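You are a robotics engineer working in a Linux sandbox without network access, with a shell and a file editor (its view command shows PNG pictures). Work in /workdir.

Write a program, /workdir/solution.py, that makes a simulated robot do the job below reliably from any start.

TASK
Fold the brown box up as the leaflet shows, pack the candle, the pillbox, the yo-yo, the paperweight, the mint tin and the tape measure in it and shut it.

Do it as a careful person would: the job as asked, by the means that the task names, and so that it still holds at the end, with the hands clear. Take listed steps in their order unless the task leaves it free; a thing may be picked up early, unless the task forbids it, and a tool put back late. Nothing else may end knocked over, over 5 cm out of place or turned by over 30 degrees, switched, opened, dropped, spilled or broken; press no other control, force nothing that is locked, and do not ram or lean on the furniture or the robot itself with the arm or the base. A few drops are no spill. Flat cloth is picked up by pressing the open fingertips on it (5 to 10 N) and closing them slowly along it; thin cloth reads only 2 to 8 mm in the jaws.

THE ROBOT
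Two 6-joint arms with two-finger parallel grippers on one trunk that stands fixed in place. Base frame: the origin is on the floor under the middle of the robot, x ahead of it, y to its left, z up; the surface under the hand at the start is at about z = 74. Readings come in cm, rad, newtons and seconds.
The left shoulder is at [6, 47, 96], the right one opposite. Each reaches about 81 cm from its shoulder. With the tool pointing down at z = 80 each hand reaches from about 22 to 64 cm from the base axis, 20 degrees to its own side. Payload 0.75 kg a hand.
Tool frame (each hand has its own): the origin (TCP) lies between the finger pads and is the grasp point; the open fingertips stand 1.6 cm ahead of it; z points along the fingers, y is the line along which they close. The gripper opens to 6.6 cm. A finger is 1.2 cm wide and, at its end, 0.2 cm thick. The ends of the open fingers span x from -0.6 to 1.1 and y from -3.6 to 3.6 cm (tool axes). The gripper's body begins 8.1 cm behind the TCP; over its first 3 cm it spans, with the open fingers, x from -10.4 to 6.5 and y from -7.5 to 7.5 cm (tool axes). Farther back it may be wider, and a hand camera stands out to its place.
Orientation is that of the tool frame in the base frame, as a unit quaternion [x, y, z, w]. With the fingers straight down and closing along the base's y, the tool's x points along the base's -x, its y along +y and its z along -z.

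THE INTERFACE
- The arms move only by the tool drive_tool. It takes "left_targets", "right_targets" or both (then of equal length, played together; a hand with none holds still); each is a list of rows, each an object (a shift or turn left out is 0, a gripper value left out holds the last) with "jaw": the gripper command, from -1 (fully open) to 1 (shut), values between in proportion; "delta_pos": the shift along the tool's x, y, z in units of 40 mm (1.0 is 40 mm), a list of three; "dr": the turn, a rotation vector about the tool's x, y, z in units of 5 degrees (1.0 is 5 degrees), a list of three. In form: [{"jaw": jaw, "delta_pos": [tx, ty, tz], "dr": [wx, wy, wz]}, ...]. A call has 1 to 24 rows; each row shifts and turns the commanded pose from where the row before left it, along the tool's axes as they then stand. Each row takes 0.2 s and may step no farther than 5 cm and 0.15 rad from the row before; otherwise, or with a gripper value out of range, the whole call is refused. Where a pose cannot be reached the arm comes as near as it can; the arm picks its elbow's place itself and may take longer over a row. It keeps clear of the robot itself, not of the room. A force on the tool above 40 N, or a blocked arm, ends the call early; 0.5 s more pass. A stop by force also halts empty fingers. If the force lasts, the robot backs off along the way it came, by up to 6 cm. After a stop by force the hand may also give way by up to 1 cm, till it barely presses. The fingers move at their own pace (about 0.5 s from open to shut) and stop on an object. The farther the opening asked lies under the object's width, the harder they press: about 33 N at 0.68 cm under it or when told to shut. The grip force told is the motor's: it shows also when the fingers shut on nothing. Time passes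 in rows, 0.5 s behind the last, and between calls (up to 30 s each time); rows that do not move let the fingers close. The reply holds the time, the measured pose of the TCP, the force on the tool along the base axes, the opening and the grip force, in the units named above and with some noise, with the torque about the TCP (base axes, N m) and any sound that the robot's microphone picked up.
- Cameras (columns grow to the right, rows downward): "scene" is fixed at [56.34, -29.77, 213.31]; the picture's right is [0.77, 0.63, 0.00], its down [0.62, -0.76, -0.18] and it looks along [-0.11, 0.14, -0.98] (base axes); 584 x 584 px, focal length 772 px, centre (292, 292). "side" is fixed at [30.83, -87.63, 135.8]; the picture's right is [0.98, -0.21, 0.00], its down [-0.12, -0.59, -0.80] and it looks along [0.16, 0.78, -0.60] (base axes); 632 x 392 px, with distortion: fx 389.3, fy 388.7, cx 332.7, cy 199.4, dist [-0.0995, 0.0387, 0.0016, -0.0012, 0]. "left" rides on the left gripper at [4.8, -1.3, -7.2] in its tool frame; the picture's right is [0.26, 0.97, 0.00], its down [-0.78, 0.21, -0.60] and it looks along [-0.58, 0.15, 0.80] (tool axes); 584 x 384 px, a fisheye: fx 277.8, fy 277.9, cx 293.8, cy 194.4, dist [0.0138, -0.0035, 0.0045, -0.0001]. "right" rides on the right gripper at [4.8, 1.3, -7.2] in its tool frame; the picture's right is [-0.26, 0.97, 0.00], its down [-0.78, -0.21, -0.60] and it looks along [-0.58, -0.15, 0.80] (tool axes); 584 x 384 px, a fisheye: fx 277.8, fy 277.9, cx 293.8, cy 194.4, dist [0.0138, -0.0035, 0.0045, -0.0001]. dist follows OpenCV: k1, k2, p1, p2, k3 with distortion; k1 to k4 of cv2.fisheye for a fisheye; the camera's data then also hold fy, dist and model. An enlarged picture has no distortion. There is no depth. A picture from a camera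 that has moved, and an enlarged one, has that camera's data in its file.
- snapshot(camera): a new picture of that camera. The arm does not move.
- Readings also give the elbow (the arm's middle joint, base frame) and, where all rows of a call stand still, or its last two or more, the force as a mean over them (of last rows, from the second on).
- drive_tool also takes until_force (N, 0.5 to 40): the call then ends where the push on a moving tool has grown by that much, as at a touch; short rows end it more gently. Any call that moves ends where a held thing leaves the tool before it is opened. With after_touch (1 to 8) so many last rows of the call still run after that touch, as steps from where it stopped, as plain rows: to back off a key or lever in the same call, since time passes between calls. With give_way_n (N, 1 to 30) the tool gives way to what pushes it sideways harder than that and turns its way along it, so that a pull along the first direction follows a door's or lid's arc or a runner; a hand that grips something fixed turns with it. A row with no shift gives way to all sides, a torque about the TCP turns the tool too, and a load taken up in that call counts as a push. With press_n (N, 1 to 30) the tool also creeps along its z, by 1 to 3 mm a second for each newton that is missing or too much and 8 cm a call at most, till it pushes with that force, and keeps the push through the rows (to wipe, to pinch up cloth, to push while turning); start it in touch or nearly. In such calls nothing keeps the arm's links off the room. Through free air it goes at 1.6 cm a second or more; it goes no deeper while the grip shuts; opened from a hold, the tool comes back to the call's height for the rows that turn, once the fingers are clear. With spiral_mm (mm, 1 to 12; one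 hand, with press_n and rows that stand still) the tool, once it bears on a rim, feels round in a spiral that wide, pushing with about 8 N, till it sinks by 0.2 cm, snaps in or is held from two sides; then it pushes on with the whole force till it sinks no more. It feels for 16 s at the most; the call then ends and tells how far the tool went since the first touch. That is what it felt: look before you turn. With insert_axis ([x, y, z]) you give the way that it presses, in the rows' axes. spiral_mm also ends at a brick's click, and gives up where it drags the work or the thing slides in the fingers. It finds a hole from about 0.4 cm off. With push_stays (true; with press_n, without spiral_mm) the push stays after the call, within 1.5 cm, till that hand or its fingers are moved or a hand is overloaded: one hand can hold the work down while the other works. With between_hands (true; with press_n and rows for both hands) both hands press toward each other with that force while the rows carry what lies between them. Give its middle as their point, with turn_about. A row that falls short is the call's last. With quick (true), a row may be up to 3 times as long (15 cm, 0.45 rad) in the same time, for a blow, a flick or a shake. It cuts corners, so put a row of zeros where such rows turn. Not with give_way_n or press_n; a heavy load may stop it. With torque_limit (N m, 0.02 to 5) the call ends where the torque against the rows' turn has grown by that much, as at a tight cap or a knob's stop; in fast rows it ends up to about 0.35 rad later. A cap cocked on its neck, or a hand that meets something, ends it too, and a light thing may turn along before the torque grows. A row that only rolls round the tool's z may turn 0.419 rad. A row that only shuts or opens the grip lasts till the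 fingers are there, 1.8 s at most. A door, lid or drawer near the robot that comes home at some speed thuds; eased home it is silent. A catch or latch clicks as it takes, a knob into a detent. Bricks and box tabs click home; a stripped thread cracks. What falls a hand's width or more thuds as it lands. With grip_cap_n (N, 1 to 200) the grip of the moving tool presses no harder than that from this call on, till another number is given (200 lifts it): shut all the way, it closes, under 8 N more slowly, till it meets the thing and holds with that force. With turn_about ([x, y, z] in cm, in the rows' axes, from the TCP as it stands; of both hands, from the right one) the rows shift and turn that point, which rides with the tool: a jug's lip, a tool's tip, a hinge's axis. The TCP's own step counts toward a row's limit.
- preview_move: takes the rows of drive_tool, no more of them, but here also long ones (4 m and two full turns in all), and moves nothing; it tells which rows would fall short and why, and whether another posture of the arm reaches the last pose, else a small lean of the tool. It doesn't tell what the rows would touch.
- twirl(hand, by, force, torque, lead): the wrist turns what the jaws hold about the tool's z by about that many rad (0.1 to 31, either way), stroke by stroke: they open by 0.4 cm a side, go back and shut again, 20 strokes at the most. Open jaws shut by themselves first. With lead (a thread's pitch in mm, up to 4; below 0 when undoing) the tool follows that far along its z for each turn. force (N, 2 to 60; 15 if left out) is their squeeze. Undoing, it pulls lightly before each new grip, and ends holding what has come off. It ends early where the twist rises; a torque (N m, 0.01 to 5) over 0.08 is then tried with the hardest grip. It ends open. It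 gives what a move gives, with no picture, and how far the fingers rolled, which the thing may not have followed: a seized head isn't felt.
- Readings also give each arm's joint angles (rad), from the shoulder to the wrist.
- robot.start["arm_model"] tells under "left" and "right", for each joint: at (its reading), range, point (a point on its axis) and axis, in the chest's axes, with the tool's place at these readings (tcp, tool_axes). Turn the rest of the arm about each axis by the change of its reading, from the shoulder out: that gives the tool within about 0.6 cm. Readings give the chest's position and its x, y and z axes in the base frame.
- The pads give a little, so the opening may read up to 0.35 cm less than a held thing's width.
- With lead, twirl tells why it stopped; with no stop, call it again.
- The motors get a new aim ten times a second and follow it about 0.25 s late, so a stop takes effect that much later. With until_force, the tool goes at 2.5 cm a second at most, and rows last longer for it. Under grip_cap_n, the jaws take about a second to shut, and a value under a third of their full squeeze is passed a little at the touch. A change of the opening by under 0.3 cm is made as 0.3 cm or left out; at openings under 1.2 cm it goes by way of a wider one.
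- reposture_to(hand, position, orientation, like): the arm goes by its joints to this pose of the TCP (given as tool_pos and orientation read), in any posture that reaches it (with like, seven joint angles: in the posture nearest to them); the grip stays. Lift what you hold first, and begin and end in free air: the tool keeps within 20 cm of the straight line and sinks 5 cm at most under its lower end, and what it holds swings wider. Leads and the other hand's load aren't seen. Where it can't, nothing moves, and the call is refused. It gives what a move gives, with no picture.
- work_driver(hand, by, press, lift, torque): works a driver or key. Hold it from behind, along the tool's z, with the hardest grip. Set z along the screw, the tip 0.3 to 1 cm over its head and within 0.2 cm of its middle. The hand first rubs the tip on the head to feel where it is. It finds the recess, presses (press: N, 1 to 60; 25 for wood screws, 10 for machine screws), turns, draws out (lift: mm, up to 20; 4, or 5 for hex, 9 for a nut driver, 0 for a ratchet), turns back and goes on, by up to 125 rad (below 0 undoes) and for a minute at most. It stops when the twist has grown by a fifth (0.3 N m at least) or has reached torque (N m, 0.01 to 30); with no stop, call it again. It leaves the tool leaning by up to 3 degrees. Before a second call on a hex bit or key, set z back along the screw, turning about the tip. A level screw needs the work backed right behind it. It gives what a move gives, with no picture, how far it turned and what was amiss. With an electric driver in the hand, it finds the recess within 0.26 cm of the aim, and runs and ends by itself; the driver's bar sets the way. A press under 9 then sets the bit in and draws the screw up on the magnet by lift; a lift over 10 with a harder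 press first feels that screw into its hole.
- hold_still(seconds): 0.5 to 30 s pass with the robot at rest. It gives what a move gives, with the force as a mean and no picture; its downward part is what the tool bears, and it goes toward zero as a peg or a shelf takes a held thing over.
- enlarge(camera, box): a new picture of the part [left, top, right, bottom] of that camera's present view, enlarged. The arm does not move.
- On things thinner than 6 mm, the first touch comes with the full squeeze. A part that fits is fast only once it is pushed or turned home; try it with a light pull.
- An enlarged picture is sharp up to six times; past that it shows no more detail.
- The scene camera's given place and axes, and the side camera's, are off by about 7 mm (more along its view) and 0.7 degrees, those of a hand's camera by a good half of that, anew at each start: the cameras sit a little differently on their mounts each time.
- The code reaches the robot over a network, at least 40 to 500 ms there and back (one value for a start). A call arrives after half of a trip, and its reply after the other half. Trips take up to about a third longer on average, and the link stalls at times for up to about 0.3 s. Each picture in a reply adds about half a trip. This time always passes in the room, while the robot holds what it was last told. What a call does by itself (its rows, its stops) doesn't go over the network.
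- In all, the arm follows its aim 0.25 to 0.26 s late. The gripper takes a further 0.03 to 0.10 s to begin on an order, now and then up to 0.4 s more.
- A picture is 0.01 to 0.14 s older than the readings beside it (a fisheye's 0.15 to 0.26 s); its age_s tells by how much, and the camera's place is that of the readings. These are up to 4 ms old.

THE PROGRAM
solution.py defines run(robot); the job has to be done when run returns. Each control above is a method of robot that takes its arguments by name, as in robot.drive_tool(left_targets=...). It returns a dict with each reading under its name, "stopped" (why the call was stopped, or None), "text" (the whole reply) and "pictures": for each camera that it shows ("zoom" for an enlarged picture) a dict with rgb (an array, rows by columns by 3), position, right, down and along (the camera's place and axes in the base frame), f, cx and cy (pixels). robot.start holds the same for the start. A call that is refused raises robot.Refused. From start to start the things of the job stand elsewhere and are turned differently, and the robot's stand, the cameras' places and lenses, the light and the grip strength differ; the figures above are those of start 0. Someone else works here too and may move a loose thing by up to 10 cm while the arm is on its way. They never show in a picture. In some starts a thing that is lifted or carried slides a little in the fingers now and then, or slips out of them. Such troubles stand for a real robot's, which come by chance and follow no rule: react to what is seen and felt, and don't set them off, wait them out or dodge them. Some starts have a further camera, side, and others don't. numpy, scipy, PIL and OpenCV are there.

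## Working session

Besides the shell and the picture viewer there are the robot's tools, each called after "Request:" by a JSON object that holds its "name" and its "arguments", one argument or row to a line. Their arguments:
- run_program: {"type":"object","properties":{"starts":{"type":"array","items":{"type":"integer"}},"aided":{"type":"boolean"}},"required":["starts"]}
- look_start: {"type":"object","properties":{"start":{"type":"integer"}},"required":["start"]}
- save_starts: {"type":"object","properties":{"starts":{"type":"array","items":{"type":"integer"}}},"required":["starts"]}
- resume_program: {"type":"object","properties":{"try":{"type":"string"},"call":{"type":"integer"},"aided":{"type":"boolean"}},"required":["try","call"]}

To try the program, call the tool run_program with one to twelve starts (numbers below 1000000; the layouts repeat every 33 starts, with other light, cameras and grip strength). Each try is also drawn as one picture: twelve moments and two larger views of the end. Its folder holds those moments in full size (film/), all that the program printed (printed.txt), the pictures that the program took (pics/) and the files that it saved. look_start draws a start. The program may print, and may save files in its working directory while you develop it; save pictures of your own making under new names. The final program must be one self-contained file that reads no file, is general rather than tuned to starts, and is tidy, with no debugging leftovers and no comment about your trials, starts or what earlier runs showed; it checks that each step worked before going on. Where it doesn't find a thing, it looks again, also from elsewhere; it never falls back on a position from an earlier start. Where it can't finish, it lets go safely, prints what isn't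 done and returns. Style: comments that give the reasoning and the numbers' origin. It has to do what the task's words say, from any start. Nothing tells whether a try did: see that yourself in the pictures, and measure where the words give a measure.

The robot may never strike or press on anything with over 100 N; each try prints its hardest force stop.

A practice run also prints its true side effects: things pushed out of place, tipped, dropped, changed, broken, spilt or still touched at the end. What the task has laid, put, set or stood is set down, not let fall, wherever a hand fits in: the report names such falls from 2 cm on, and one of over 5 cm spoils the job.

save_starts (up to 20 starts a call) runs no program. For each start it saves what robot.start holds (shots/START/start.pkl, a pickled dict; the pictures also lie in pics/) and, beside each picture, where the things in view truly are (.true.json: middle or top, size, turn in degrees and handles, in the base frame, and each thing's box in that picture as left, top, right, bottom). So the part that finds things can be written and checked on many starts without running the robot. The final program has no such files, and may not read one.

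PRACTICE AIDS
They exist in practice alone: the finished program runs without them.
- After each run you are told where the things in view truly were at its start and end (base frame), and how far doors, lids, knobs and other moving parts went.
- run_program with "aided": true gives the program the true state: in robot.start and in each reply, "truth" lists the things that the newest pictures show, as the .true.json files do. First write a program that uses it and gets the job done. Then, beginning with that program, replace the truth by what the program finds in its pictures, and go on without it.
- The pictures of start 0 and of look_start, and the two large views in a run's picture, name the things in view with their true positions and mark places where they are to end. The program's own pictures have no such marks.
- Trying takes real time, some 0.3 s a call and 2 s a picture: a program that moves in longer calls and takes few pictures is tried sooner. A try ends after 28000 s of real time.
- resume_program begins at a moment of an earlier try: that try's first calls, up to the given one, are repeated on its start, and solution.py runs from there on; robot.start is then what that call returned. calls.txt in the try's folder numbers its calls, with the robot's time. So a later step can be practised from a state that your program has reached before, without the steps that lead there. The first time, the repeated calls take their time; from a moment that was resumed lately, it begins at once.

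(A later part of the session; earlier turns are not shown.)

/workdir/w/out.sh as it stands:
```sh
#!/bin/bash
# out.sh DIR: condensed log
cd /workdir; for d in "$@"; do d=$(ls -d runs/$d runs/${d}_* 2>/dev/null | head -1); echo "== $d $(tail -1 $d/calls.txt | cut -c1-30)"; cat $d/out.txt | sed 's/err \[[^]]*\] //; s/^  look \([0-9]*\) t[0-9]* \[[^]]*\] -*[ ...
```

```bash
cd /workdir && w/build.sh 1 "" "" "" && tail -3 solution.py | cut -c1-100; head -c 300 solution.py; grep -n "^RESUME\|^VERBOSE\|^UNTIL\|^FROM" solution.py; cat w/build.sh; cat w/o2.sh
```

```text
RESUME=""
UNTIL=""
FROM=""
"""Fold a roll-end mailer box from its flat blank, pack six things in it and shut it.

Lengths are in cm, forces in N, angles in degrees unless they are joint angles or named as radians.

The job follows the leaflet: side walls, ears, front wall, inner wall into its slots, lid wings and tuck,
back w2747:VERBOSE=1
2748:RESUME=""
2749:UNTIL=""
2750:FROM=""
#!/bin/bash
# build.sh [TRUST] [RESUME] [UNTIL]
cd /workdir; cat s/*.py w/dev.py > solution.py
printf 'VERBOSE=%s\nRESUME="%s"\nUNTIL="%s"\nFROM="%s"\n' "${1:-1}" "$2" "$3" "$4" >> solution.py
python3 -c "exec(open('/workdir/solution.py').read())"; rm -f out.txt
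#!/bin/bash
# very condensed log
cd /workdir; W=${W:-100} w/out.sh "$@" | sed 's/way [lr] [^;]*;//g; s/move \([0-9]*\) \([a-z]*\)[^;]* \(l\|r\)\(eft\|ight\)[^;]*;/m\1 \2 \3;/g; s/cal right.*//; s/looking again.;//g; s/the force on the tool passed its limit at//g; s/ \(taken\|nested\|in\|down\) F[^;]*;//g; s/packing the[^:]*:/pack:/; s/ \(folding\|turning\|raising\|rolling\|squaring\) the / /; s/ nfe0\/-[0-9]*//g; s/ [fn]be0\/-[0-9]*//g; s/\([0-9]\)\/[0-9]*;/\1;/g; s/ [fn]be[0-9]*\/[0-9]*//g; s/;  */;/g; s/;@[0-9]*;/;/g' | tr '\n' '|' | sed 's/|==/\n==/g' | cut -c1-${C:-2600}; echo
```

Request:
{"name": "run_program", "arguments": {
  "starts": [33,34,37,40,42,43,45,46,49,50,51,52],
  "aided": true
}}

```text
start 33: the program ran to its end; ended at 1545 s after 922 calls; force stops 0; side effects: none; picture: runs/083_start33/film.png
truly, at the start (base frame, cm): brown box middle [41.5, -15.1, 74.1], turned -172.0 degrees; candle middle [34.2, 22.2, 76.2], turned -90.0 degrees; brown box inside top [41.5, -15.3, 74.3], turned -172.0 degrees; pillbox middle [34.2, 13.2, 75.8], turned -90.0 degrees; yo-yo middle [43.2, 22.2, 76.2], turned -90.0 degrees; paperweight middle [43.2, 13.2, 75.9], turned -90.0 degrees; mint tin middle [52.2, 22.1, 75.7], turned -90.0 degrees; tape measure middle [51.9, 13.1, 75.7], turned -90.0 degrees; brown box front wall middle [40.0, -4.3, 74.1], turned to -0.0 degrees (shut 90.0, open 0.0); brown box wall top middle [39.7, -1.7, 74.1], turned to -0.0 degrees (shut 90.0, open 0.0); brown box inner wall middle [39.3, 0.8, 74.1], turned to 0.0 degrees (shut 90.0, open 0.0); brown box right front ear middle [27.7, -5.7, 74.1], turned to -0.0 degrees (shut 90.0, open 0.0); brown box right side middle [29.1, -16.8, 74.1], turned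 to 0.0 degrees (shut 90.0, open 0.0); brown box left front ear middle [52.3, -2.4, 74.1], turned to -0.0 degrees (shut 90.0, open 0.0); brown box left side middle [53.8, -13.5, 74.1], turned to 0.0 degrees (shut 90.0, open 0.0); brown box back wall middle [42.9, -26.0, 74.1], turned to -0.0 degrees (shut 90.0, open 0.0)
truly, at the end (base frame, cm): brown box middle [37.3, -10.1, 74.1], turned -171.0 degrees; candle middle [32.0, -14.4, 75.6], turned -141.0 degrees; brown box inside top [37.3, -10.3, 74.3], turned -171.0 degrees; pillbox middle [31.0, -8.4, 75.2], turned -126.0 degrees; yo-yo middle [37.6, -14.1, 75.6], turned -141.0 degrees; paperweight middle [35.8, -7.4, 75.3], turned -111.0 degrees; mint tin middle [43.1, -12.4, 75.1], turned -81.0 degrees; tape measure middle [42.4, -6.3, 75.2], turned -85.0 degrees; brown box right back ear middle [31.1, -19.5, 76.3], turned to 89.5 degrees (shut 90.0, open 0.0); brown box back wall middle [38.7, -18.7, 76.4], turned to 88.7 degrees (shut 90.0, open 0.0); brown box right lid wing middle [27.8, -11.9, 76.9], turned to 89.6 degrees (shut 90.0, open 0.0); brown box right side middle [27.3, -11.7, 76.4], turned to 91.5 degrees (shut 90.0, open 0.0); brown box lid middle [37.4, -10.7, 78.6], turned to 91.5 degrees (shut 90.0, open 0.0); blue kit board middle [43.2, 17.7, 74.4], turned -90.0 degrees; brown box left back ear middle [46.1, -17.2, 76.4], turned to 89.5 degrees (shut 90.0, open 0.0); brown box right front ear middle [28.9, -3.0, 76.3], turned to 89.6 degrees (shut 90.0, open 0.0)
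truly, parts that move: brown box front wall turns from 90 (shut) to 0 (open) degrees: -0 at the start, -0.4 to 92 on the way, 89.4 at the end; brown box wall top turns from 90 (shut) to 0 (open) degrees: -0 at the start, -0 to 98.5 on the way, 81.4 at the end; brown box inner wall turns from 90 (shut) to 0 (open) degrees: 0 at the start, -0.6 to 109.4 on the way, 97.6 at the end; brown box right front ear turns from 90 (shut) to 0 (open) degrees: -0 at the start, -27.9 to 134.8 on the way, 89.6 at the end; brown box right side turns from 90 (shut) to 0 (open) degrees: 0 at the start, 0 to 146.8 on the way, 91.5 at the end; brown box left front ear turns from 90 (shut) to 0 (open) degrees: -0 at the start, -15.6 to 122.2 on the way, 89.6 at the end; brown box left side turns from 90 (shut) to 0 (open) degrees: 0 at the start, 0 to 141.5 on the way, 89.1 at the end; brown box back wall turns from 90 (shut) to 0 (open) degrees: -0 at the start, -1.2 to 90.7 on the way, 88.7 at the end

start 34: the program ran to its end; ended at 1725 s after 981 calls; force stops 1, the hardest at 40 N; side effects: none; picture: runs/083_start34/film.png
truly, at the start (base frame, cm): brown box middle [44.0, -12.8, 74.1], turned 177.0 degrees; candle middle [52.3, 16.7, 76.2], turned 95.0 degrees; brown box inside top [43.9, -13.0, 74.3], turned 177.0 degrees; pillbox middle [51.5, 25.7, 75.8], turned 95.0 degrees; yo-yo middle [43.3, 15.9, 76.2], turned 95.0 degrees; paperweight middle [42.5, 24.9, 75.9], turned 95.0 degrees; mint tin middle [34.3, 15.1, 75.7], turned 95.0 degrees; tape measure middle [33.8, 24.1, 75.7], turned 95.0 degrees; brown box right front ear middle [32.2, -1.0, 74.1], turned to -0.0 degrees (shut 90.0, open 0.0); brown box right side middle [31.6, -12.1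, 74.1], turned to 0.0 degrees (shut 90.0, open 0.0); brown box front wall middle [44.6, -1.9, 74.1], turned to -0.0 degrees (shut 90.0, open 0.0); brown box wall top middle [44.7, 0.7, 74.1], turned to -0.0 degrees (shut 90.0, open 0.0); brown box inner wall middle [44.9, 3.2, 74.1], turned to 0.0 degrees (shut 90.0, open 0.0); brown box right back ear middle [30.9, -23.0, 74.1], turned to 0.0 degrees (shut 90.0, open 0.0); brown box back wall middle [43.3, -23.7, 74.1], turned to -0.0 degrees (shut 90.0, open 0.0); blue kit board middle [42.9, 20.4, 74.4], turned 95.0 degrees
truly, at the end (base frame, cm): brown box middle [36.3, -10.3, 74.1], turned -173.0 degrees; candle middle [30.8, -14.0, 75.6], turned 89.0 degrees; brown box inside top [36.3, -10.5, 74.3], turned -173.0 degrees; pillbox middle [29.0, -8.1, 75.2], turned 88.0 degrees; yo-yo middle [36.1, -14.1, 75.6], turned 44.0 degrees; paperweight middle [34.9, -7.5, 75.3], turned 68.0 degrees; mint tin middle [42.5, -12.8, 75.1], turned 98.0 degrees; tape measure middle [40.9, -6.8, 75.2], turned 139.0 degrees; brown box right back ear middle [29.8, -19.6, 76.4], turned to 89.4 degrees (shut 90.0, open 0.0); brown box back wall middle [37.4, -19.0, 76.4], turned to 87.2 degrees (shut 90.0, open 0.0); blue kit board middle [42.9, 20.4, 74.4], turned 95.0 degrees; brown box left back ear middle [44.9, -17.6, 76.4], turned to 89.3 degrees (shut 90.0, open 0.0); brown box lid middle [36.4, -11.0, 78.7], turned to 92.6 degrees (shut 90.0, open 0.0); brown box right lid wing middle [26.7, -12.0, 77.0], turned to 88.1 degrees (shut 90.0, open 0.0); brown box right side middle [26.2, -11.6, 76.4], turned to 89.6 degrees (shut 90.0, open 0.0); brown box left lid wing middle [46.0, -9.5, 77.0], turned to 88.3 degrees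 (shut 90.0, open 0.0)
truly, parts that move: brown box right front ear turns from 90 (shut) to 0 (open) degrees: -0 at the start, -22.5 to 133.6 on the way, 89.6 at the end; brown box right side turns from 90 (shut) to 0 (open) degrees: 0 at the start, 0 to 145.5 on the way, 89.6 at the end; brown box front wall turns from 90 (shut) to 0 (open) degrees: -0 at the start, -0.9 to 91.7 on the way, 89.4 at the end; brown box wall top turns from 90 (shut) to 0 (open) degrees: -0 at the start, -0 to 98.2 on the way, 81.3 at the end; brown box inner wall turns from 90 (shut) to 0 (open) degrees: 0 at the start, -0.6 to 108.5 on the way, 97.7 at the end; brown box right back ear turns from 90 (shut) to 0 (open) degrees: 0 at the start, -22.5 to 172 on the way, 89.4 at the end; brown box back wall turns from 90 (shut) to 0 (open) degrees: -0 at the start, -0.8 to 90.7 on the way, 87.2 at the end; brown box lid flap turns from 90 (shut) to 0 (open) degrees: 0 at the start, 0 to 137.7 on the way, 86.9 at the end

start 37: the program ran to its end; ended at 2711 s after 1515 calls; force stops 1, the hardest at 40 N; side effects: none; picture: runs/083_start37/film.png
truly, at the start (base frame, cm): brown box middle [40.2, -18.7, 74.1], turned -160.0 degrees; candle middle [33.9, 16.7, 76.2], turned -84.0 degrees; brown box inside top [40.3, -18.9, 74.3], turned -160.0 degrees; pillbox middle [34.9, 7.7, 75.8], turned -84.0 degrees; yo-yo middle [42.9, 17.6, 76.2], turned -84.0 degrees; paperweight middle [43.9, 8.7, 75.9], turned -84.0 degrees; mint tin middle [51.8, 18.6, 75.7], turned -84.0 degrees; tape measure middle [52.6, 9.6, 75.7], turned -84.0 degrees; blue kit board middle [43.4, 13.2, 74.4], turned -84.0 degrees; brown box right front ear middle [24.8, -12.4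, 74.1], turned to -0.0 degrees (shut 90.0, open 0.0); brown box front wall middle [36.6, -8.5, 74.1], turned to -0.0 degrees (shut 90.0, open 0.0); brown box wall top middle [35.7, -6.0, 74.1], turned to -0.0 degrees (shut 90.0, open 0.0); brown box right side middle [28.5, -22.9, 74.1], turned to 0.0 degrees (shut 90.0, open 0.0); brown box inner wall middle [34.9, -3.6, 74.1], turned to 0.0 degrees (shut 90.0, open 0.0); brown box left front ear middle [48.2, -4.1, 74.1], turned to -0.0 degrees (shut 90.0, open 0.0); brown box right back ear middle [32.2, -33.1, 74.1], turned to 0.0 degrees (shut 90.0, open 0.0)
truly, at the end (base frame, cm): brown box middle [37.9, -10.0, 74.1], turned -172.0 degrees; candle middle [32.6, -14.0, 75.6], turned -149.0 degrees; brown box inside top [37.9, -10.2, 74.3], turned -172.0 degrees; pillbox middle [30.9, -8.1, 75.2], turned -134.0 degrees; yo-yo middle [38.1, -13.8, 75.6], turned -44.0 degrees; paperweight middle [36.9, -7.2, 75.3], turned -111.0 degrees; mint tin middle [44.0, -12.2, 75.1], turned -81.0 degrees; tape measure middle [42.7, -6.2, 75.2], turned -75.0 degrees; brown box back wall middle [39.2, -18.7, 76.4], turned to 87.1 degrees (shut 90.0, open 0.0); blue kit board middle [43.4, 13.2, 74.4], turned -84.0 degrees; brown box left back ear middle [46.7, -17.2, 76.4], turned to 89.4 degrees (shut 90.0, open 0.0); brown box lid middle [38.0, -10.7, 78.9], turned to 91.4 degrees (shut 90.0, open 0.0); brown box right lid wing middle [28.4, -11.8, 77.1], turned to 92.2 degrees (shut 90.0, open 0.0); brown box right side middle [27.8, -11.5, 76.4], turned to 89.3 degrees (shut 90.0, open 0.0); brown box wall top middle [36.7, -1.8, 78.7], turned to 81.0 degrees (shut 90.0, open 0.0); brown box front wall middle [36.6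, -1.4, 76.4], turned to 89.4 degrees (shut 90.0, open 0.0)
truly, parts that move: brown box right front ear turns from 90 (shut) to 0 (open) degrees: -0 at the start, -21.3 to 128.5 on the way, 89.6 at the end; brown box front wall turns from 90 (shut) to 0 (open) degrees: -0 at the start, -0.1 to 92.6 on the way, 89.4 at the end; brown box wall top turns from 90 (shut) to 0 (open) degrees: -0 at the start, -0.1 to 98.5 on the way, 81 at the end; brown box right side turns from 90 (shut) to 0 (open) degrees: 0 at the start, 0 to 144.2 on the way, 89.3 at the end; brown box inner wall turns from 90 (shut) to 0 (open) degrees: 0 at the start, 0 to 108.4 on the way, 98 at the end; brown box left front ear turns from 90 (shut) to 0 (open) degrees: -0 at the start, -21.9 to 125.5 on the way, 89.6 at the end; brown box right back ear turns from 90 (shut) to 0 (open) degrees: 0 at the start, -21.2 to 172 on the way, 89.3 at the end; brown box back wall turns from 90 (shut) to 0 (open) degrees: -0 at the start, -1.2 to 90.8 on the way, 87.1 at the end

start 40: the program ran to its end; ended at 1886 s after 1007 calls; force stops 2, the hardest at 41 N; side effects: none; picture: runs/083_start40/film.png
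truly, at the start (base frame, cm): brown box middle [39.7, -10.0, 74.1], turned 170.0 degrees; candle middle [35.0, 25.9, 76.2], turned -92.0 degrees; brown box inside top [39.6, -10.2, 74.3], turned 170.0 degrees; pillbox middle [34.6, 16.9, 75.8], turned -92.0 degrees; yo-yo middle [44.0, 25.5, 76.2], turned -92.0 degrees; paperweight middle [43.6, 16.5, 75.9], turned -92.0 degrees; mint tin middle [53.0, 25.1, 75.7], turned -92.0 degrees; tape measure middle [52.3, 16.2, 75.7], turned -92.0 degrees; brown box front wall middle [41.5, 0.7, 74.1], turned to -0.0 degrees (shut 90.0, open 0.0); brown box right side middle [27.4, -8.0, 74.1], turned to 0.0 degrees (shut 90.0, open 0.0); brown box right front ear middle [29.3, 3.1, 74.1], turned to -0.0 degrees (shut 90.0, open 0.0); brown box wall top middle [41.9, 3.3, 74.1], turned to -0.0 degrees (shut 90.0, open 0.0); brown box inner wall middle [42.4, 5.8, 74.1], turned to -0.0 degrees (shut 90.0, open 0.0); brown box back wall middle [37.8, -20.8, 74.1], turned to -0.0 degrees (shut 90.0, open 0.0); brown box right back ear middle [25.6, -18.7, 74.1], turned to 0.0 degrees (shut 90.0, open 0.0); brown box left side middle [51.9, -12.1, 74.1], turned to 0.0 degrees (shut 90.0, open 0.0)
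truly, at the end (base frame, cm): brown box middle [36.7, -10.2, 74.1], turned -172.0 degrees; candle middle [31.1, -14.0, 75.6], turned -99.0 degrees; brown box inside top [36.7, -10.4, 74.3], turned -172.0 degrees; pillbox middle [29.7, -8.1, 75.2], turned -100.0 degrees; yo-yo middle [36.7, -14.3, 75.6], turned -128.0 degrees; paperweight middle [35.9, -7.8, 75.3], turned -173.0 degrees; mint tin middle [43.1, -12.7, 75.1], turned -83.0 degrees; tape measure middle [41.4, -6.9, 75.2], turned -128.0 degrees; brown box right back ear middle [30.4, -19.5, 76.3], turned to 89.5 degrees (shut 90.0, open 0.0); brown box back wall middle [37.9, -18.9, 76.4], turned to 87.2 degrees (shut 90.0, open 0.0); blue kit board middle [43.8, 21.0, 74.4], turned -92.0 degrees; brown box left back ear middle [45.4, -17.4, 76.4], turned to 89.3 degrees (shut 90.0, open 0.0); brown box lid middle [36.8, -10.9, 78.6], turned to 92.8 degrees (shut 90.0, open 0.0); brown box right lid wing middle [27.2, -11.9, 76.9], turned to 91.2 degrees (shut 90.0, open 0.0); brown box right side middle [26.7, -11.6, 76.4], turned to 91.6 degrees (shut 90.0, open 0.0); brown box left lid wing middle [46.4, -9.3, 76.9], turned to 89.6 degrees (shut 90.0, open 0.0)
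truly, parts that move: brown box front wall turns from 90 (shut) to 0 (open) degrees: -0 at the start, -0.1 to 92.9 on the way, 89.4 at the end; brown box right side turns from 90 (shut) to 0 (open) degrees: 0 at the start, 0 to 145.9 on the way, 91.6 at the end; brown box right front ear turns from 90 (shut) to 0 (open) degrees: -0 at the start, -27.7 to 133 on the way, 89.6 at the end; brown box wall top turns from 90 (shut) to 0 (open) degrees: -0 at the start, -0.1 to 98.2 on the way, 80.6 at the end; brown box inner wall turns from 90 (shut) to 0 (open) degrees: -0 at the start, -0.7 to 109.1 on the way, 98.4 at the end; brown box back wall turns from 90 (shut) to 0 (open) degrees: -0 at the start, -1.2 to 90.7 on the way, 87.2 at the end; brown box right back ear turns from 90 (shut) to 0 (open) degrees: 0 at the start, -27.7 to 172 on the way, 89.5 at the end; brown box left side turns from 90 (shut) to 0 (open) degrees: 0 at the start, 0 to 141.4 on the way, 89.1 at the end

start 42: the program ran to its end; ended at 2214 s after 1204 calls; force stops 1, the hardest at 40 N; side effects: none; picture: runs/083_start42/film.png
truly, at the start (base frame, cm): brown box middle [41.6, -8.2, 74.1], turned 150.0 degrees; candle middle [41.6, 26.7, 76.2], turned -88.0 degrees; brown box inside top [41.5, -8.3, 74.3], turned 150.0 degrees; pillbox middle [42.0, 17.7, 75.8], turned -88.0 degrees; yo-yo middle [50.6, 27.0, 76.2], turned -88.0 degrees; paperweight middle [51.0, 18.0, 75.9], turned -88.0 degrees; mint tin middle [59.6, 27.4, 75.7], turned -88.0 degrees; tape measure middle [59.7, 18.4, 75.7], turned -88.0 degrees; brown box right side middle [30.9, -1.9, 74.1], turned to 0.0 degrees (shut 90.0, open 0.0); brown box right back ear middle [25.4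, -11.3, 74.1], turned to 0.0 degrees (shut 90.0, open 0.0); brown box right front ear middle [36.6, 7.7, 74.1], turned to -0.0 degrees (shut 90.0, open 0.0); brown box back wall middle [36.0, -17.6, 74.1], turned to -0.0 degrees (shut 90.0, open 0.0); brown box front wall middle [47.1, 1.2, 74.1], turned to -0.0 degrees (shut 90.0, open 0.0); brown box right lid wing middle [20.8, -21.0, 74.1], turned to 0.0 degrees (shut 90.0, open 0.0); brown box wall top middle [48.4, 3.5, 74.1], turned to -0.0 degrees (shut 90.0, open 0.0); brown box inner wall middle [49.7, 5.7, 74.1], turned to 0.0 degrees (shut 90.0, open 0.0)
truly, at the end (base frame, cm): brown box middle [36.8, -9.6, 74.1], turned -172.0 degrees; candle middle [30.7, -13.5, 75.6], turned -51.0 degrees; brown box inside top [36.8, -9.8, 74.3], turned -172.0 degrees; pillbox middle [29.5, -7.3, 75.2], turned -80.0 degrees; paperweight middle [34.9, -6.9, 75.3], turned -112.0 degrees; mint tin middle [43.0, -11.9, 75.1], turned -83.0 degrees; tape measure middle [40.9, -6.1, 75.2], turned -86.0 degrees; brown box right back ear middle [30.3, -18.9, 76.4], turned to 89.4 degrees (shut 90.0, open 0.0); brown box back wall middle [37.9, -18.3, 76.4], turned to 87.1 degrees (shut 90.0, open 0.0); brown box right lid wing middle [27.2, -11.3, 77.1], turned to 90.3 degrees (shut 90.0, open 0.0); brown box right side middle [26.7, -10.9, 76.4], turned to 90.1 degrees (shut 90.0, open 0.0); brown box lid middle [36.9, -10.3, 78.8], turned to 91.6 degrees (shut 90.0, open 0.0); brown box left back ear middle [45.4, -16.9, 76.4], turned to 89.3 degrees (shut 90.0, open 0.0); brown box right front ear middle [28.4, -2.3, 76.4], turned to 89.6 degrees (shut 90.0, open 0.0); brown box wall top middle [35.7, -1.3, 78.7],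 turned to 81.6 degrees (shut 90.0, open 0.0); brown box lid flap middle [35.8, -2.1, 77.2], turned to 87.7 degrees (shut 90.0, open 0.0)
truly, parts that move: brown box right side turns from 90 (shut) to 0 (open) degrees: 0 at the start, 0 to 141.6 on the way, 90.1 at the end; brown box right back ear turns from 90 (shut) to 0 (open) degrees: 0 at the start, -15.4 to 172 on the way, 89.4 at the end; brown box right front ear turns from 90 (shut) to 0 (open) degrees: -0 at the start, -15.4 to 124.2 on the way, 89.6 at the end; brown box back wall turns from 90 (shut) to 0 (open) degrees: -0 at the start, -1.4 to 90.7 on the way, 87.1 at the end; brown box front wall turns from 90 (shut) to 0 (open) degrees: -0 at the start, -0.3 to 94.3 on the way, 89.4 at the end; brown box right lid wing turns from 90 (shut) to 0 (open) degrees: 0 at the start, 0 to 162.3 on the way, 90.3 at the end; brown box wall top turns from 90 (shut) to 0 (open) degrees: -0 at the start, -0 to 98.6 on the way, 81.6 at the end; brown box inner wall turns from 90 (shut) to 0 (open) degrees: 0 at the start, -0.9 to 109.3 on the way, 97.4 at the end

start 43: the program ran to its end; ended at 1842 s after 1089 calls; force stops 1, the hardest at 41 N; side effects: none; picture: runs/083_start43/film.png
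truly, at the start (base frame, cm): brown box middle [45.9, -13.0, 74.1], turned 148.0 degrees; candle middle [33.9, 21.8, 76.2], turned -88.0 degrees; brown box inside top [45.8, -13.1, 74.3], turned 148.0 degrees; pillbox middle [34.3, 12.9, 75.8], turned -88.0 degrees; yo-yo middle [42.9, 22.2, 76.2], turned -88.0 degrees; paperweight middle [43.3, 13.2, 75.9], turned -88.0 degrees; mint tin middle [51.9, 22.6, 75.7], turned -88.0 degrees; tape measure middle [52.1, 13.6, 75.7], turned -88.0 degrees; blue kit board middle [43.1, 17.7, 74.4], turned -88.0 degrees; brown box right side middle [35.3, -6.4, 74.1], turned to 0.0 degrees (shut 90.0, open 0.0); brown box right back ear middle [29.7, -15.7, 74.1], turned to 0.0 degrees (shut 90.0, open 0.0); brown box right front ear middle [41.2, 3.1, 74.1], turned to -0.0 degrees (shut 90.0, open 0.0); brown box right lid wing middle [24.8, -25.4, 74.1], turned to 0.0 degrees (shut 90.0, open 0.0); brown box back wall middle [40.2, -22.3, 74.1], turned to -0.0 degrees (shut 90.0, open 0.0); brown box front wall middle [51.7, -3.7, 74.1], turned to -0.0 degrees (shut 90.0, open 0.0); brown box inner wall middle [54.3, 0.7, 74.1], turned to 0.0 degrees (shut 90.0, open 0.0)
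truly, at the end (base frame, cm): brown box middle [36.5, -10.1, 74.1], turned -172.0 degrees; candle middle [31.0, -14.0, 75.6], turned -125.0 degrees; brown box inside top [36.5, -10.3, 74.3], turned -172.0 degrees; pillbox middle [29.6, -8.2, 75.2], turned -124.0 degrees; yo-yo middle [36.6, -14.3, 75.6], turned -124.0 degrees; paperweight middle [35.2, -7.5, 75.3], turned -110.0 degrees; mint tin middle [42.5, -12.6, 75.1], turned -80.0 degrees; tape measure middle [41.2, -6.7, 75.2], turned -92.0 degrees; brown box right back ear middle [30.1, -19.5, 76.4], turned to 89.4 degrees (shut 90.0, open 0.0); brown box back wall middle [37.7, -18.8, 76.4], turned to 87.2 degrees (shut 90.0, open 0.0); brown box left back ear middle [45.2, -17.3, 76.4], turned to 89.4 degrees (shut 90.0, open 0.0); blue kit board middle [43.1, 17.7, 74.4], turned -88.0 degrees; brown box lid middle [36.6, -10.8, 78.7], turned to 92.4 degrees (shut 90.0, open 0.0); brown box right lid wing middle [26.9, -11.9, 77.0], turned to 90.0 degrees (shut 90.0, open 0.0); brown box right side middle [26.4, -11.6, 76.4], turned to 90.6 degrees (shut 90.0, open 0.0); brown box left lid wing middle [46.2, -9.1, 77.0], turned to 87.6 degrees (shut 90.0, open 0.0)
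truly, parts that move: brown box right side turns from 90 (shut) to 0 (open) degrees: 0 at the start, 0 to 144 on the way, 90.6 at the end; brown box right back ear turns from 90 (shut) to 0 (open) degrees: 0 at the start, -22.2 to 172 on the way, 89.4 at the end; brown box right front ear turns from 90 (shut) to 0 (open) degrees: -0 at the start, -22.2 to 125.2 on the way, 89.6 at the end; brown box right lid wing turns from 90 (shut) to 0 (open) degrees: 0 at the start, 0 to 167.2 on the way, 90 at the end; brown box back wall turns from 90 (shut) to 0 (open) degrees: -0 at the start, -1 to 90.7 on the way, 87.2 at the end; brown box front wall turns from 90 (shut) to 0 (open) degrees: -0 at the start, -0.4 to 90.7 on the way, 89.4 at the end; brown box inner wall turns from 90 (shut) to 0 (open) degrees: 0 at the start, -0.8 to 109.3 on the way, 98.1 at the end; brown box left lid wing turns from 90 (shut) to 0 (open) degrees: 0 at the start, 0 to 161.2 on the way, 87.6 at the end

start 45: the program ran to its end; ended at 1961 s after 1097 calls; force stops 3, the hardest at 40 N; side effects: none; picture: runs/083_start45/film.png
truly, at the start (base frame, cm): brown box middle [41.3, -26.9, 74.1], turned -163.0 degrees; candle middle [43.1, 12.7, 76.2], turned -81.0 degrees; brown box inside top [41.3, -27.1, 74.3], turned -163.0 degrees; pillbox middle [44.6, 3.8, 75.8], turned -81.0 degrees; yo-yo middle [52.0, 14.1, 76.2], turned -81.0 degrees; paperweight middle [53.4, 5.3, 75.9], turned -81.0 degrees; mint tin middle [60.8, 15.6, 75.7], turned -81.0 degrees; tape measure middle [62.1, 6.7, 75.7], turned -81.0 degrees; brown box wall top middle [37.2, -14.0, 74.1], turned to -0.0 degrees (shut 90.0, open 0.0); brown box front wall middle [38.0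, -16.5, 74.1], turned to -0.0 degrees (shut 90.0, open 0.0); brown box inner wall middle [36.5, -11.6, 74.1], turned to 0.0 degrees (shut 90.0, open 0.0); brown box right front ear middle [26.1, -20.0, 74.1], turned to -0.0 degrees (shut 90.0, open 0.0); brown box right side middle [29.4, -30.6, 74.1], turned to 0.0 degrees (shut 90.0, open 0.0); brown box left front ear middle [49.8, -12.5, 74.1], turned to -0.0 degrees (shut 90.0, open 0.0); blue kit board middle [52.7, 9.7, 74.4], turned -81.0 degrees; brown box left side middle [53.1, -23.2, 74.1], turned to 0.0 degrees (shut 90.0, open 0.0)
truly, at the end (base frame, cm): brown box middle [32.7, -11.4, 74.1], turned -178.0 degrees; candle middle [27.1, -14.5, 75.6], turned -96.0 degrees; brown box inside top [32.8, -11.5, 74.3], turned -178.0 degrees; pillbox middle [26.0, -8.7, 75.2], turned -97.0 degrees; yo-yo middle [32.3, -15.4, 75.6], turned -38.0 degrees; paperweight middle [32.3, -8.5, 75.3], turned -117.0 degrees; mint tin middle [38.2, -14.5, 75.1], turned -88.0 degrees; tape measure middle [38.6, -8.4, 75.2], turned -52.0 degrees; brown box back wall middle [33.0, -20.1, 76.4], turned to 87.1 degrees (shut 90.0, open 0.0); brown box right back ear middle [25.5, -20.0, 76.4], turned to 89.4 degrees (shut 90.0, open 0.0); brown box lid middle [32.8, -12.1, 78.7], turned to 92.3 degrees (shut 90.0, open 0.0); brown box left back ear middle [40.6, -19.4, 76.4], turned to 89.4 degrees (shut 90.0, open 0.0); brown box right lid wing middle [23.0, -12.1, 77.0], turned to 89.0 degrees (shut 90.0, open 0.0); brown box right side middle [22.6, -11.7, 76.4], turned to 90.9 degrees (shut 90.0, open 0.0); brown box left lid wing middle [42.5, -11.4, 77.0], turned to 88.5 degrees (shut 90.0, open 0.0); brown box left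 side middle [42.9, -11.0, 76.4], turned to 90.0 degrees (shut 90.0, open 0.0)
truly, parts that move: brown box wall top turns from 90 (shut) to 0 (open) degrees: -0 at the start, -0 to 98.4 on the way, 81.1 at the end; brown box front wall turns from 90 (shut) to 0 (open) degrees: -0 at the start, -0.4 to 90.7 on the way, 89.4 at the end; brown box inner wall turns from 90 (shut) to 0 (open) degrees: 0 at the start, -0.5 to 109.2 on the way, 97.9 at the end; brown box right front ear turns from 90 (shut) to 0 (open) degrees: -0 at the start, -26.8 to 127.9 on the way, 89.6 at the end; brown box right side turns from 90 (shut) to 0 (open) degrees: 0 at the start, 0 to 145.7 on the way, 90.9 at the end; brown box left front ear turns from 90 (shut) to 0 (open) degrees: -0 at the start, -30.9 to 126.4 on the way, 89.6 at the end; brown box left side turns from 90 (shut) to 0 (open) degrees: 0 at the start, 0 to 147.3 on the way, 90 at the end; brown box right lid wing turns from 90 (shut) to 0 (open) degrees: 0 at the start, 0 to 168.9 on the way, 89 at the end

start 46: the program ran to its end; ended at 2981 s after 1375 calls; force stops 0; side effects: none; picture: runs/083_start46/film.png
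truly, at the start (base frame, cm): brown box middle [31.6, -13.0, 74.1], turned 179.0 degrees; candle middle [31.6, 25.2, 76.2], turned -98.0 degrees; brown box inside top [31.6, -13.1, 74.3], turned 179.0 degrees; pillbox middle [30.4, 16.2, 75.8], turned -98.0 degrees; yo-yo middle [40.5, 24.0, 76.2], turned -98.0 degrees; paperweight middle [39.3, 15.0, 75.9], turned -98.0 degrees; mint tin middle [49.4, 22.8, 75.7], turned -98.0 degrees; tape measure middle [48.0, 13.9, 75.7], turned -98.0 degrees; brown box front wall middle [31.9, -2.0, 74.1], turned to -0.0 degrees (shut 90.0, open 0.0); brown box wall top middle [31.9, 0.5, 74.1], turned to -0.0 degrees (shut 90.0, open 0.0); brown box inner wall middle [32.0, 3.1, 74.1], turned to 0.0 degrees (shut 90.0, open 0.0); brown box left front ear middle [44.3, -2.1, 74.1], turned to -0.0 degrees (shut 90.0, open 0.0); brown box left side middle [44.0, -13.3, 74.1], turned to 0.0 degrees (shut 90.0, open 0.0); brown box right front ear middle [19.5, -1.5, 74.1], turned to -0.0 degrees (shut 90.0, open 0.0); brown box right side middle [19.2, -12.7, 74.1], turned to -0.0 degrees (shut 90.0, open 0.0); brown box back wall middle [31.4, -23.9, 74.1], turned to -0.0 degrees (shut 90.0, open 0.0)
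truly, at the end (base frame, cm): brown box middle [38.9, -3.7, 74.1], turned -173.0 degrees; candle middle [33.3, -7.3, 75.6], turned -74.0 degrees; brown box inside top [38.9, -3.8, 74.3], turned -173.0 degrees; pillbox middle [32.3, -1.0, 75.2], turned -91.0 degrees; yo-yo middle [38.8, -7.4, 75.6], turned -150.0 degrees; paperweight middle [37.6, -0.8, 75.3], turned -114.0 degrees; mint tin middle [45.6, -6.4, 75.1], turned -85.0 degrees; tape measure middle [43.2, -0.3, 75.2], turned -91.0 degrees; brown box right back ear middle [32.4, -12.8, 76.4], turned to 89.8 degrees (shut 90.0, open 0.0); blue kit board middle [39.9, 19.5, 74.4], turned -98.0 degrees; brown box back wall middle [40.0, -12.4, 76.4], turned to 87.7 degrees (shut 90.0, open 0.0); brown box right lid wing middle [29.3, -5.2, 76.9], turned to 90.5 degrees (shut 90.0, open 0.0); brown box right side middle [28.9, -4.9, 76.4], turned to 90.9 degrees (shut 90.0, open 0.0); brown box lid middle [39.0, -4.3, 78.6], turned to 92.4 degrees (shut 90.0, open 0.0); brown box wall top middle [37.9, 4.6, 78.7], turned to 81.5 degrees (shut 90.0, open 0.0); brown box right front ear middle [30.7, 3.7, 76.4], turned to 89.6 degrees (shut 90.0, open 0.0)
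truly, parts that move: brown box front wall turns from 90 (shut) to 0 (open) degrees: -0 at the start, -0.5 to 92.9 on the way, 89.4 at the end; brown box wall top turns from 90 (shut) to 0 (open) degrees: -0 at the start, -0.2 to 97.6 on the way, 81.5 at the end; brown box inner wall turns from 90 (shut) to 0 (open) degrees: 0 at the start, -0.1 to 109.6 on the way, 97.5 at the end; brown box left front ear turns from 90 (shut) to 0 (open) degrees: -0 at the start, -12.3 to 122.2 on the way, 89.8 at the end; brown box left side turns from 90 (shut) to 0 (open) degrees: 0 at the start, 0 to 142.1 on the way, 89.1 at the end; brown box right front ear turns from 90 (shut) to 0 (open) degrees: -0 at the start, -24.2 to 131.9 on the way, 89.6 at the end; brown box right side turns from 90 (shut) to 0 (open) degrees: -0 at the start, -0 to 146 on the way, 90.9 at the end; brown box back wall turns from 90 (shut) to 0 (open) degrees: -0 at the start, -0.6 to 90.8 on the way, 87.7 at the end

start 49: the program ran to its end; ended at 1888 s after 997 calls; force stops 0; side effects: none; picture: runs/083_start49/film.png
truly, at the start (base frame, cm): brown box middle [41.4, -8.8, 74.1], turned 164.0 degrees; candle middle [57.8, 14.8, 76.2], turned 83.0 degrees; brown box inside top [41.4, -8.9, 74.3], turned 164.0 degrees; pillbox middle [59.0, 23.7, 75.8], turned 83.0 degrees; yo-yo middle [48.9, 15.9, 76.2], turned 83.0 degrees; paperweight middle [50.1, 24.9, 75.9], turned 83.0 degrees; mint tin middle [40.0, 17.1, 75.7], turned 83.0 degrees; tape measure middle [41.4, 26.0, 75.7], turned 83.0 degrees; blue kit board middle [49.5, 20.4, 74.4], turned 83.0 degrees; brown box right side middle [29.5, -5.4, 74.1], turned to 0.0 degrees (shut 90.0, open 0.0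); brown box right back ear middle [26.6, -15.9, 74.1], turned to 0.0 degrees (shut 90.0, open 0.0); brown box right front ear middle [32.5, 5.3, 74.1], turned to -0.0 degrees (shut 90.0, open 0.0); brown box inner wall middle [45.7, 6.7, 74.1], turned to 0.0 degrees (shut 90.0, open 0.0); brown box back wall middle [38.5, -19.3, 74.1], turned to -0.0 degrees (shut 90.0, open 0.0); brown box wall top middle [45.1, 4.2, 74.1], turned to -0.0 degrees (shut 90.0, open 0.0); brown box front wall middle [44.4, 1.8, 74.1], turned to -0.0 degrees (shut 90.0, open 0.0)
truly, at the end (base frame, cm): brown box middle [37.2, -9.3, 74.1], turned -173.0 degrees; candle middle [32.0, -13.0, 75.6], turned 30.0 degrees; brown box inside top [37.2, -9.5, 74.3], turned -173.0 degrees; pillbox middle [30.2, -7.0, 75.2], turned 89.0 degrees; yo-yo middle [37.1, -13.1, 75.6], turned 119.0 degrees; paperweight middle [36.0, -6.3, 75.3], turned 67.0 degrees; mint tin middle [43.8, -12.0, 75.1], turned -83.0 degrees; tape measure middle [42.4, -5.8, 75.2], turned 113.0 degrees; brown box right back ear middle [30.7, -18.5, 76.4], turned to 89.8 degrees (shut 90.0, open 0.0); brown box back wall middle [38.3, -18.0, 76.4], turned to 87.1 degrees (shut 90.0, open 0.0); brown box right lid wing middle [27.6, -10.9, 77.1], turned to 88.2 degrees (shut 90.0, open 0.0); brown box lid middle [37.3, -10.0, 78.8], turned to 91.5 degrees (shut 90.0, open 0.0); brown box right side middle [27.1, -10.6, 76.4], turned to 90.6 degrees (shut 90.0, open 0.0); brown box left back ear middle [45.8, -16.6, 76.4], turned to 89.3 degrees (shut 90.0, open 0.0); blue kit board middle [49.5, 20.4, 74.4], turned 83.0 degrees; brown box right front ear middle [28.9, -2.0, 76.4], turned to 89.6 degrees (shut 90.0,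 open 0.0)
truly, parts that move: brown box right side turns from 90 (shut) to 0 (open) degrees: 0 at the start, 0 to 141.8 on the way, 90.6 at the end; brown box right back ear turns from 90 (shut) to 0 (open) degrees: 0 at the start, -15.5 to 172 on the way, 89.8 at the end; brown box right front ear turns from 90 (shut) to 0 (open) degrees: -0 at the start, -15.6 to 130.7 on the way, 89.6 at the end; brown box inner wall turns from 90 (shut) to 0 (open) degrees: 0 at the start, -0.8 to 108.9 on the way, 98.3 at the end; brown box back wall turns from 90 (shut) to 0 (open) degrees: -0 at the start, -1.2 to 90.7 on the way, 87.1 at the end; brown box wall top turns from 90 (shut) to 0 (open) degrees: -0 at the start, -0 to 98.7 on the way, 80.7 at the end; brown box front wall turns from 90 (shut) to 0 (open) degrees: -0 at the start, -0.1 to 93.4 on the way, 89.4 at the end; brown box lid flap turns from 90 (shut) to 0 (open) degrees: 0 at the start, 0 to 129.8 on the way, 87.8 at the end

start 50: the program ran to its end; ended at 1931 s after 1101 calls; force stops 0; side effects: none; picture: runs/083_start50/film.png
truly, at the start (base frame, cm): brown box middle [44.5, -6.4, 74.1], turned 171.0 degrees; candle middle [41.1, 40.5, 76.2], turned 176.0 degrees; brown box inside top [44.4, -6.5, 74.3], turned 171.0 degrees; pillbox middle [32.1, 41.1, 75.8], turned 176.0 degrees; yo-yo middle [40.5, 31.5, 76.2], turned 176.0 degrees; paperweight middle [31.6, 32.1, 75.9], turned 176.0 degrees; mint tin middle [40.0, 22.5, 75.7], turned 176.0 degrees; tape measure middle [31.0, 23.3, 75.7], turned 176.0 degrees; brown box right side middle [32.2, -4.5, 74.1], turned to 0.0 degrees (shut 90.0, open 0.0); brown box right front ear middle [33.9, 6.6, 74.1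], turned to -0.0 degrees (shut 90.0, open 0.0); brown box right back ear middle [30.6, -15.2, 74.1], turned to 0.0 degrees (shut 90.0, open 0.0); brown box front wall middle [46.1, 4.4, 74.1], turned to -0.0 degrees (shut 90.0, open 0.0); brown box wall top middle [46.5, 7.0, 74.1], turned to -0.0 degrees (shut 90.0, open 0.0); brown box inner wall middle [46.9, 9.5, 74.1], turned to 0.0 degrees (shut 90.0, open 0.0); brown box back wall middle [42.8, -17.2, 74.1], turned to -0.0 degrees (shut 90.0, open 0.0); blue kit board middle [36.1, 31.8, 74.4], turned 176.0 degrees
truly, at the end (base frame, cm): brown box middle [36.4, -9.9, 74.1], turned -172.0 degrees; candle middle [30.7, -13.6, 75.6], turned 167.0 degrees; brown box inside top [36.4, -10.1, 74.3], turned -172.0 degrees; pillbox middle [29.4, -7.5, 75.2], turned 154.0 degrees; yo-yo middle [36.5, -13.7, 75.6], turned -146.0 degrees; paperweight middle [35.1, -7.0, 75.3], turned -171.0 degrees; mint tin middle [42.6, -12.3, 75.1], turned 98.0 degrees; tape measure middle [41.2, -6.2, 75.2], turned 156.0 degrees; brown box right back ear middle [30.0, -19.2, 76.4], turned to 89.3 degrees (shut 90.0, open 0.0); brown box back wall middle [37.6, -18.6, 76.4], turned to 87.0 degrees (shut 90.0, open 0.0); blue kit board middle [36.1, 31.8, 74.4], turned 176.0 degrees; brown box left back ear middle [45.1, -17.1, 76.4], turned to 89.3 degrees (shut 90.0, open 0.0); brown box lid middle [36.5, -10.6, 79.0], turned to 90.5 degrees (shut 90.0, open 0.0); brown box right lid wing middle [26.8, -11.6, 77.3], turned to 90.3 degrees (shut 90.0, open 0.0); brown box right side middle [26.3, -11.3, 76.4], turned to 89.5 degrees (shut 90.0, open 0.0); brown box left lid wing middle [46.0, -8.9, 77.3], turned to 91.3 degrees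 (shut 90.0, open 0.0)
truly, parts that move: brown box right side turns from 90 (shut) to 0 (open) degrees: 0 at the start, 0 to 145.8 on the way, 89.5 at the end; brown box right front ear turns from 90 (shut) to 0 (open) degrees: -0 at the start, -26.9 to 129.7 on the way, 89.6 at the end; brown box right back ear turns from 90 (shut) to 0 (open) degrees: 0 at the start, -26.8 to 172 on the way, 89.3 at the end; brown box front wall turns from 90 (shut) to 0 (open) degrees: -0 at the start, -0.3 to 92.2 on the way, 89.4 at the end; brown box wall top turns from 90 (shut) to 0 (open) degrees: -0 at the start, -0 to 97.7 on the way, 80.7 at the end; brown box inner wall turns from 90 (shut) to 0 (open) degrees: 0 at the start, 0 to 109.2 on the way, 98.3 at the end; brown box back wall turns from 90 (shut) to 0 (open) degrees: -0 at the start, -0.9 to 90.8 on the way, 87 at the end; brown box lid flap turns from 90 (shut) to 0 (open) degrees: 0 at the start, 0 to 135.8 on the way, 88.4 at the end

start 51: the program ran to its end; ended at 2163 s after 1247 calls; force stops 1, the hardest at 40 N; side effects: none; picture: runs/083_start51/film.png
truly, at the start (base frame, cm): brown box middle [47.3, -24.5, 74.1], turned -165.0 degrees; candle middle [39.4, 13.2, 76.2], turned -88.0 degrees; brown box inside top [47.3, -24.7, 74.3], turned -165.0 degrees; pillbox middle [39.7, 4.2, 75.8], turned -88.0 degrees; yo-yo middle [48.4, 13.5, 76.2], turned -88.0 degrees; paperweight middle [48.7, 4.5, 75.9], turned -88.0 degrees; mint tin middle [57.4, 13.8, 75.7], turned -88.0 degrees; tape measure middle [57.5, 4.8, 75.7], turned -88.0 degrees; brown box right front ear middle [32.4, -17.1, 74.1], turned to -0.0 degrees (shut 90.0, open 0.0); brown box front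 wall middle [44.4, -14.0, 74.1], turned to -0.0 degrees (shut 90.0, open 0.0); brown box wall top middle [43.7, -11.5, 74.1], turned to -0.0 degrees (shut 90.0, open 0.0); brown box inner wall middle [43.0, -9.1, 74.1], turned to 0.0 degrees (shut 90.0, open 0.0); brown box right side middle [35.3, -27.8, 74.1], turned to 0.0 degrees (shut 90.0, open 0.0); brown box left front ear middle [56.3, -10.4, 74.1], turned to -0.0 degrees (shut 90.0, open 0.0); brown box right back ear middle [38.2, -38.3, 74.1], turned to 0.0 degrees (shut 90.0, open 0.0); brown box back wall middle [50.2, -35.1, 74.1], turned to -0.0 degrees (shut 90.0, open 0.0)
truly, at the end (base frame, cm): brown box middle [40.9, -7.7, 74.1], turned 179.0 degrees; candle middle [34.4, -10.4, 75.6], turned -117.0 degrees; brown box inside top [40.9, -7.9, 74.3], turned 179.0 degrees; pillbox middle [34.2, -4.1, 75.2], turned -119.0 degrees; yo-yo middle [41.1, -11.7, 75.6], turned -120.0 degrees; paperweight middle [40.1, -4.8, 75.3], turned -121.0 degrees; mint tin middle [46.8, -11.5, 75.1], turned -90.0 degrees; tape measure middle [46.5, -5.2, 75.2], turned -75.0 degrees; brown box lid flap middle [40.6, -21.6, 94.2], turned to 76.4 degrees (shut 90.0, open 0.0); brown box lid middle [40.6, -21.3, 85.4], turned to 27.7 degrees (shut 90.0, open 0.0); brown box right lid wing middle [30.6, -19.5, 86.1], turned to 77.6 degrees (shut 90.0, open 0.0); brown box left lid wing middle [50.3, -19.9, 86.1], turned to 89.9 degrees (shut 90.0, open 0.0); brown box back wall middle [40.7, -17.9, 75.8], turned to 48.4 degrees (shut 90.0, open 0.0); brown box right front ear middle [33.8, 0.8, 76.4], turned to 89.6 degrees (shut 90.0, open 0.0); brown box right back ear middle [33.1, -15.3, 76.4], turned to 101.6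 degrees (shut 90.0, open 0.0); brown box wall top middle [41.1, 0.6, 78.6], turned to 93.2 degrees (shut 90.0, open 0.0)
truly, parts that move: brown box right front ear turns from 90 (shut) to 0 (open) degrees: -0 at the start, -25.3 to 126.9 on the way, 89.6 at the end; brown box front wall turns from 90 (shut) to 0 (open) degrees: -0 at the start, -0.5 to 92 on the way, 89.4 at the end; brown box wall top turns from 90 (shut) to 0 (open) degrees: -0 at the start, -0.3 to 98.6 on the way, 93.2 at the end; brown box inner wall turns from 90 (shut) to 0 (open) degrees: 0 at the start, -1.1 to 109 on the way, 85.8 at the end; brown box right side turns from 90 (shut) to 0 (open) degrees: 0 at the start, 0 to 145.1 on the way, 89.5 at the end; brown box left front ear turns from 90 (shut) to 0 (open) degrees: -0 at the start, -7.6 to 125.4 on the way, 89.6 at the end; brown box right back ear turns from 90 (shut) to 0 (open) degrees: 0 at the start, -25.3 to 172 on the way, 101.6 at the end; brown box back wall turns from 90 (shut) to 0 (open) degrees: -0 at the start, -0.4 to 91.6 on the way, 48.4 at the end

start 52: the program ran to its end; ended at 2078 s after 1229 calls; force stops 0; side effects: none; picture: runs/083_start52/film.png
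truly, at the start (base frame, cm): brown box middle [43.6, -23.3, 74.1], turned -172.0 degrees; candle middle [46.6, 24.4, 76.2], turned 172.0 degrees; brown box inside top [43.6, -23.5, 74.3], turned -172.0 degrees; pillbox middle [37.6, 25.6, 75.8], turned 172.0 degrees; yo-yo middle [45.4, 15.5, 76.2], turned 172.0 degrees; paperweight middle [36.4, 16.7, 75.9], turned 172.0 degrees; mint tin middle [44.2, 6.6, 75.7], turned 172.0 degrees; tape measure middle [35.3, 8.0, 75.7], turned 172.0 degrees; brown box right front ear middle [29.7, -14.0, 74.1], turned to -0.0 degrees (shut 90.0, open 0.0); brown box inner wall middle [41.3, -7.4, 74.1], turned to 0.0 degrees (shut 90.0, open 0.0); blue kit board middle [40.9, 16.1, 74.4], turned 172.0 degrees; brown box wall top middle [41.6, -10.0, 74.1], turned to -0.0 degrees (shut 90.0, open 0.0); brown box front wall middle [42.0, -12.5, 74.1], turned to -0.0 degrees (shut 90.0, open 0.0); brown box right side middle [31.3, -25.1, 74.1], turned to 0.0 degrees (shut 90.0, open 0.0); brown box left front ear middle [54.2, -10.5, 74.1], turned to -0.0 degrees (shut 90.0, open 0.0); brown box right back ear middle [32.8, -35.8, 74.1], turned to 0.0 degrees (shut 90.0, open 0.0)
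truly, at the end (base frame, cm): brown box middle [40.8, -8.5, 74.1], turned 178.0 degrees; candle middle [34.5, -11.5, 75.6], turned 137.0 degrees; brown box inside top [40.8, -8.6, 74.3], turned 178.0 degrees; pillbox middle [34.3, -5.1, 75.2], turned -174.0 degrees; yo-yo middle [40.4, -12.3, 75.6], turned 97.0 degrees; paperweight middle [39.8, -5.6, 75.3], turned 178.0 degrees; mint tin middle [46.4, -12.5, 75.1], turned 88.0 degrees; tape measure middle [46.8, -6.4, 75.2], turned 136.0 degrees; brown box right back ear middle [33.0, -16.5, 76.4], turned to 92.1 degrees (shut 90.0, open 0.0); brown box back wall middle [40.6, -17.2, 76.4], turned to 88.8 degrees (shut 90.0, open 0.0); blue kit board middle [40.9, 16.1, 74.4], turned 172.0 degrees; brown box left back ear middle [48.2, -16.9, 76.4], turned to 93.3 degrees (shut 90.0, open 0.0); brown box lid middle [40.8, -9.1, 78.6], turned to 91.8 degrees (shut 90.0, open 0.0); brown box right lid wing middle [31.2, -8.5, 76.8], turned to 91.2 degrees (shut 90.0, open 0.0); brown box right side middle [30.7, -8.2, 76.4], turned to 90.7 degrees (shut 90.0, open 0.0); brown box right front ear middle [33.8, 0.1, 76.4], turned to 89.6 degrees (shut 90.0, open 0.0)
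truly, parts that move: brown box right front ear turns from 90 (shut) to 0 (open) degrees: -0 at the start, -27.9 to 126.4 on the way, 89.6 at the end; brown box inner wall turns from 90 (shut) to 0 (open) degrees: 0 at the start, 0 to 108.8 on the way, 98.2 at the end; brown box wall top turns from 90 (shut) to 0 (open) degrees: -0 at the start, -0 to 98.5 on the way, 80.8 at the end; brown box front wall turns from 90 (shut) to 0 (open) degrees: -0 at the start, -0.8 to 93.7 on the way, 89.4 at the end; brown box right side turns from 90 (shut) to 0 (open) degrees: 0 at the start, 0 to 146.8 on the way, 90.7 at the end; brown box left front ear turns from 90 (shut) to 0 (open) degrees: -0 at the start, -23.7 to 124 on the way, 89.6 at the end; brown box right back ear turns from 90 (shut) to 0 (open) degrees: 0 at the start, -27.9 to 172 on the way, 92.1 at the end; brown box lid turns from 90 (shut) to 0 (open) degrees: 0 at the start, -0.6 to 91.8 on the way, 91.8 at the end
```

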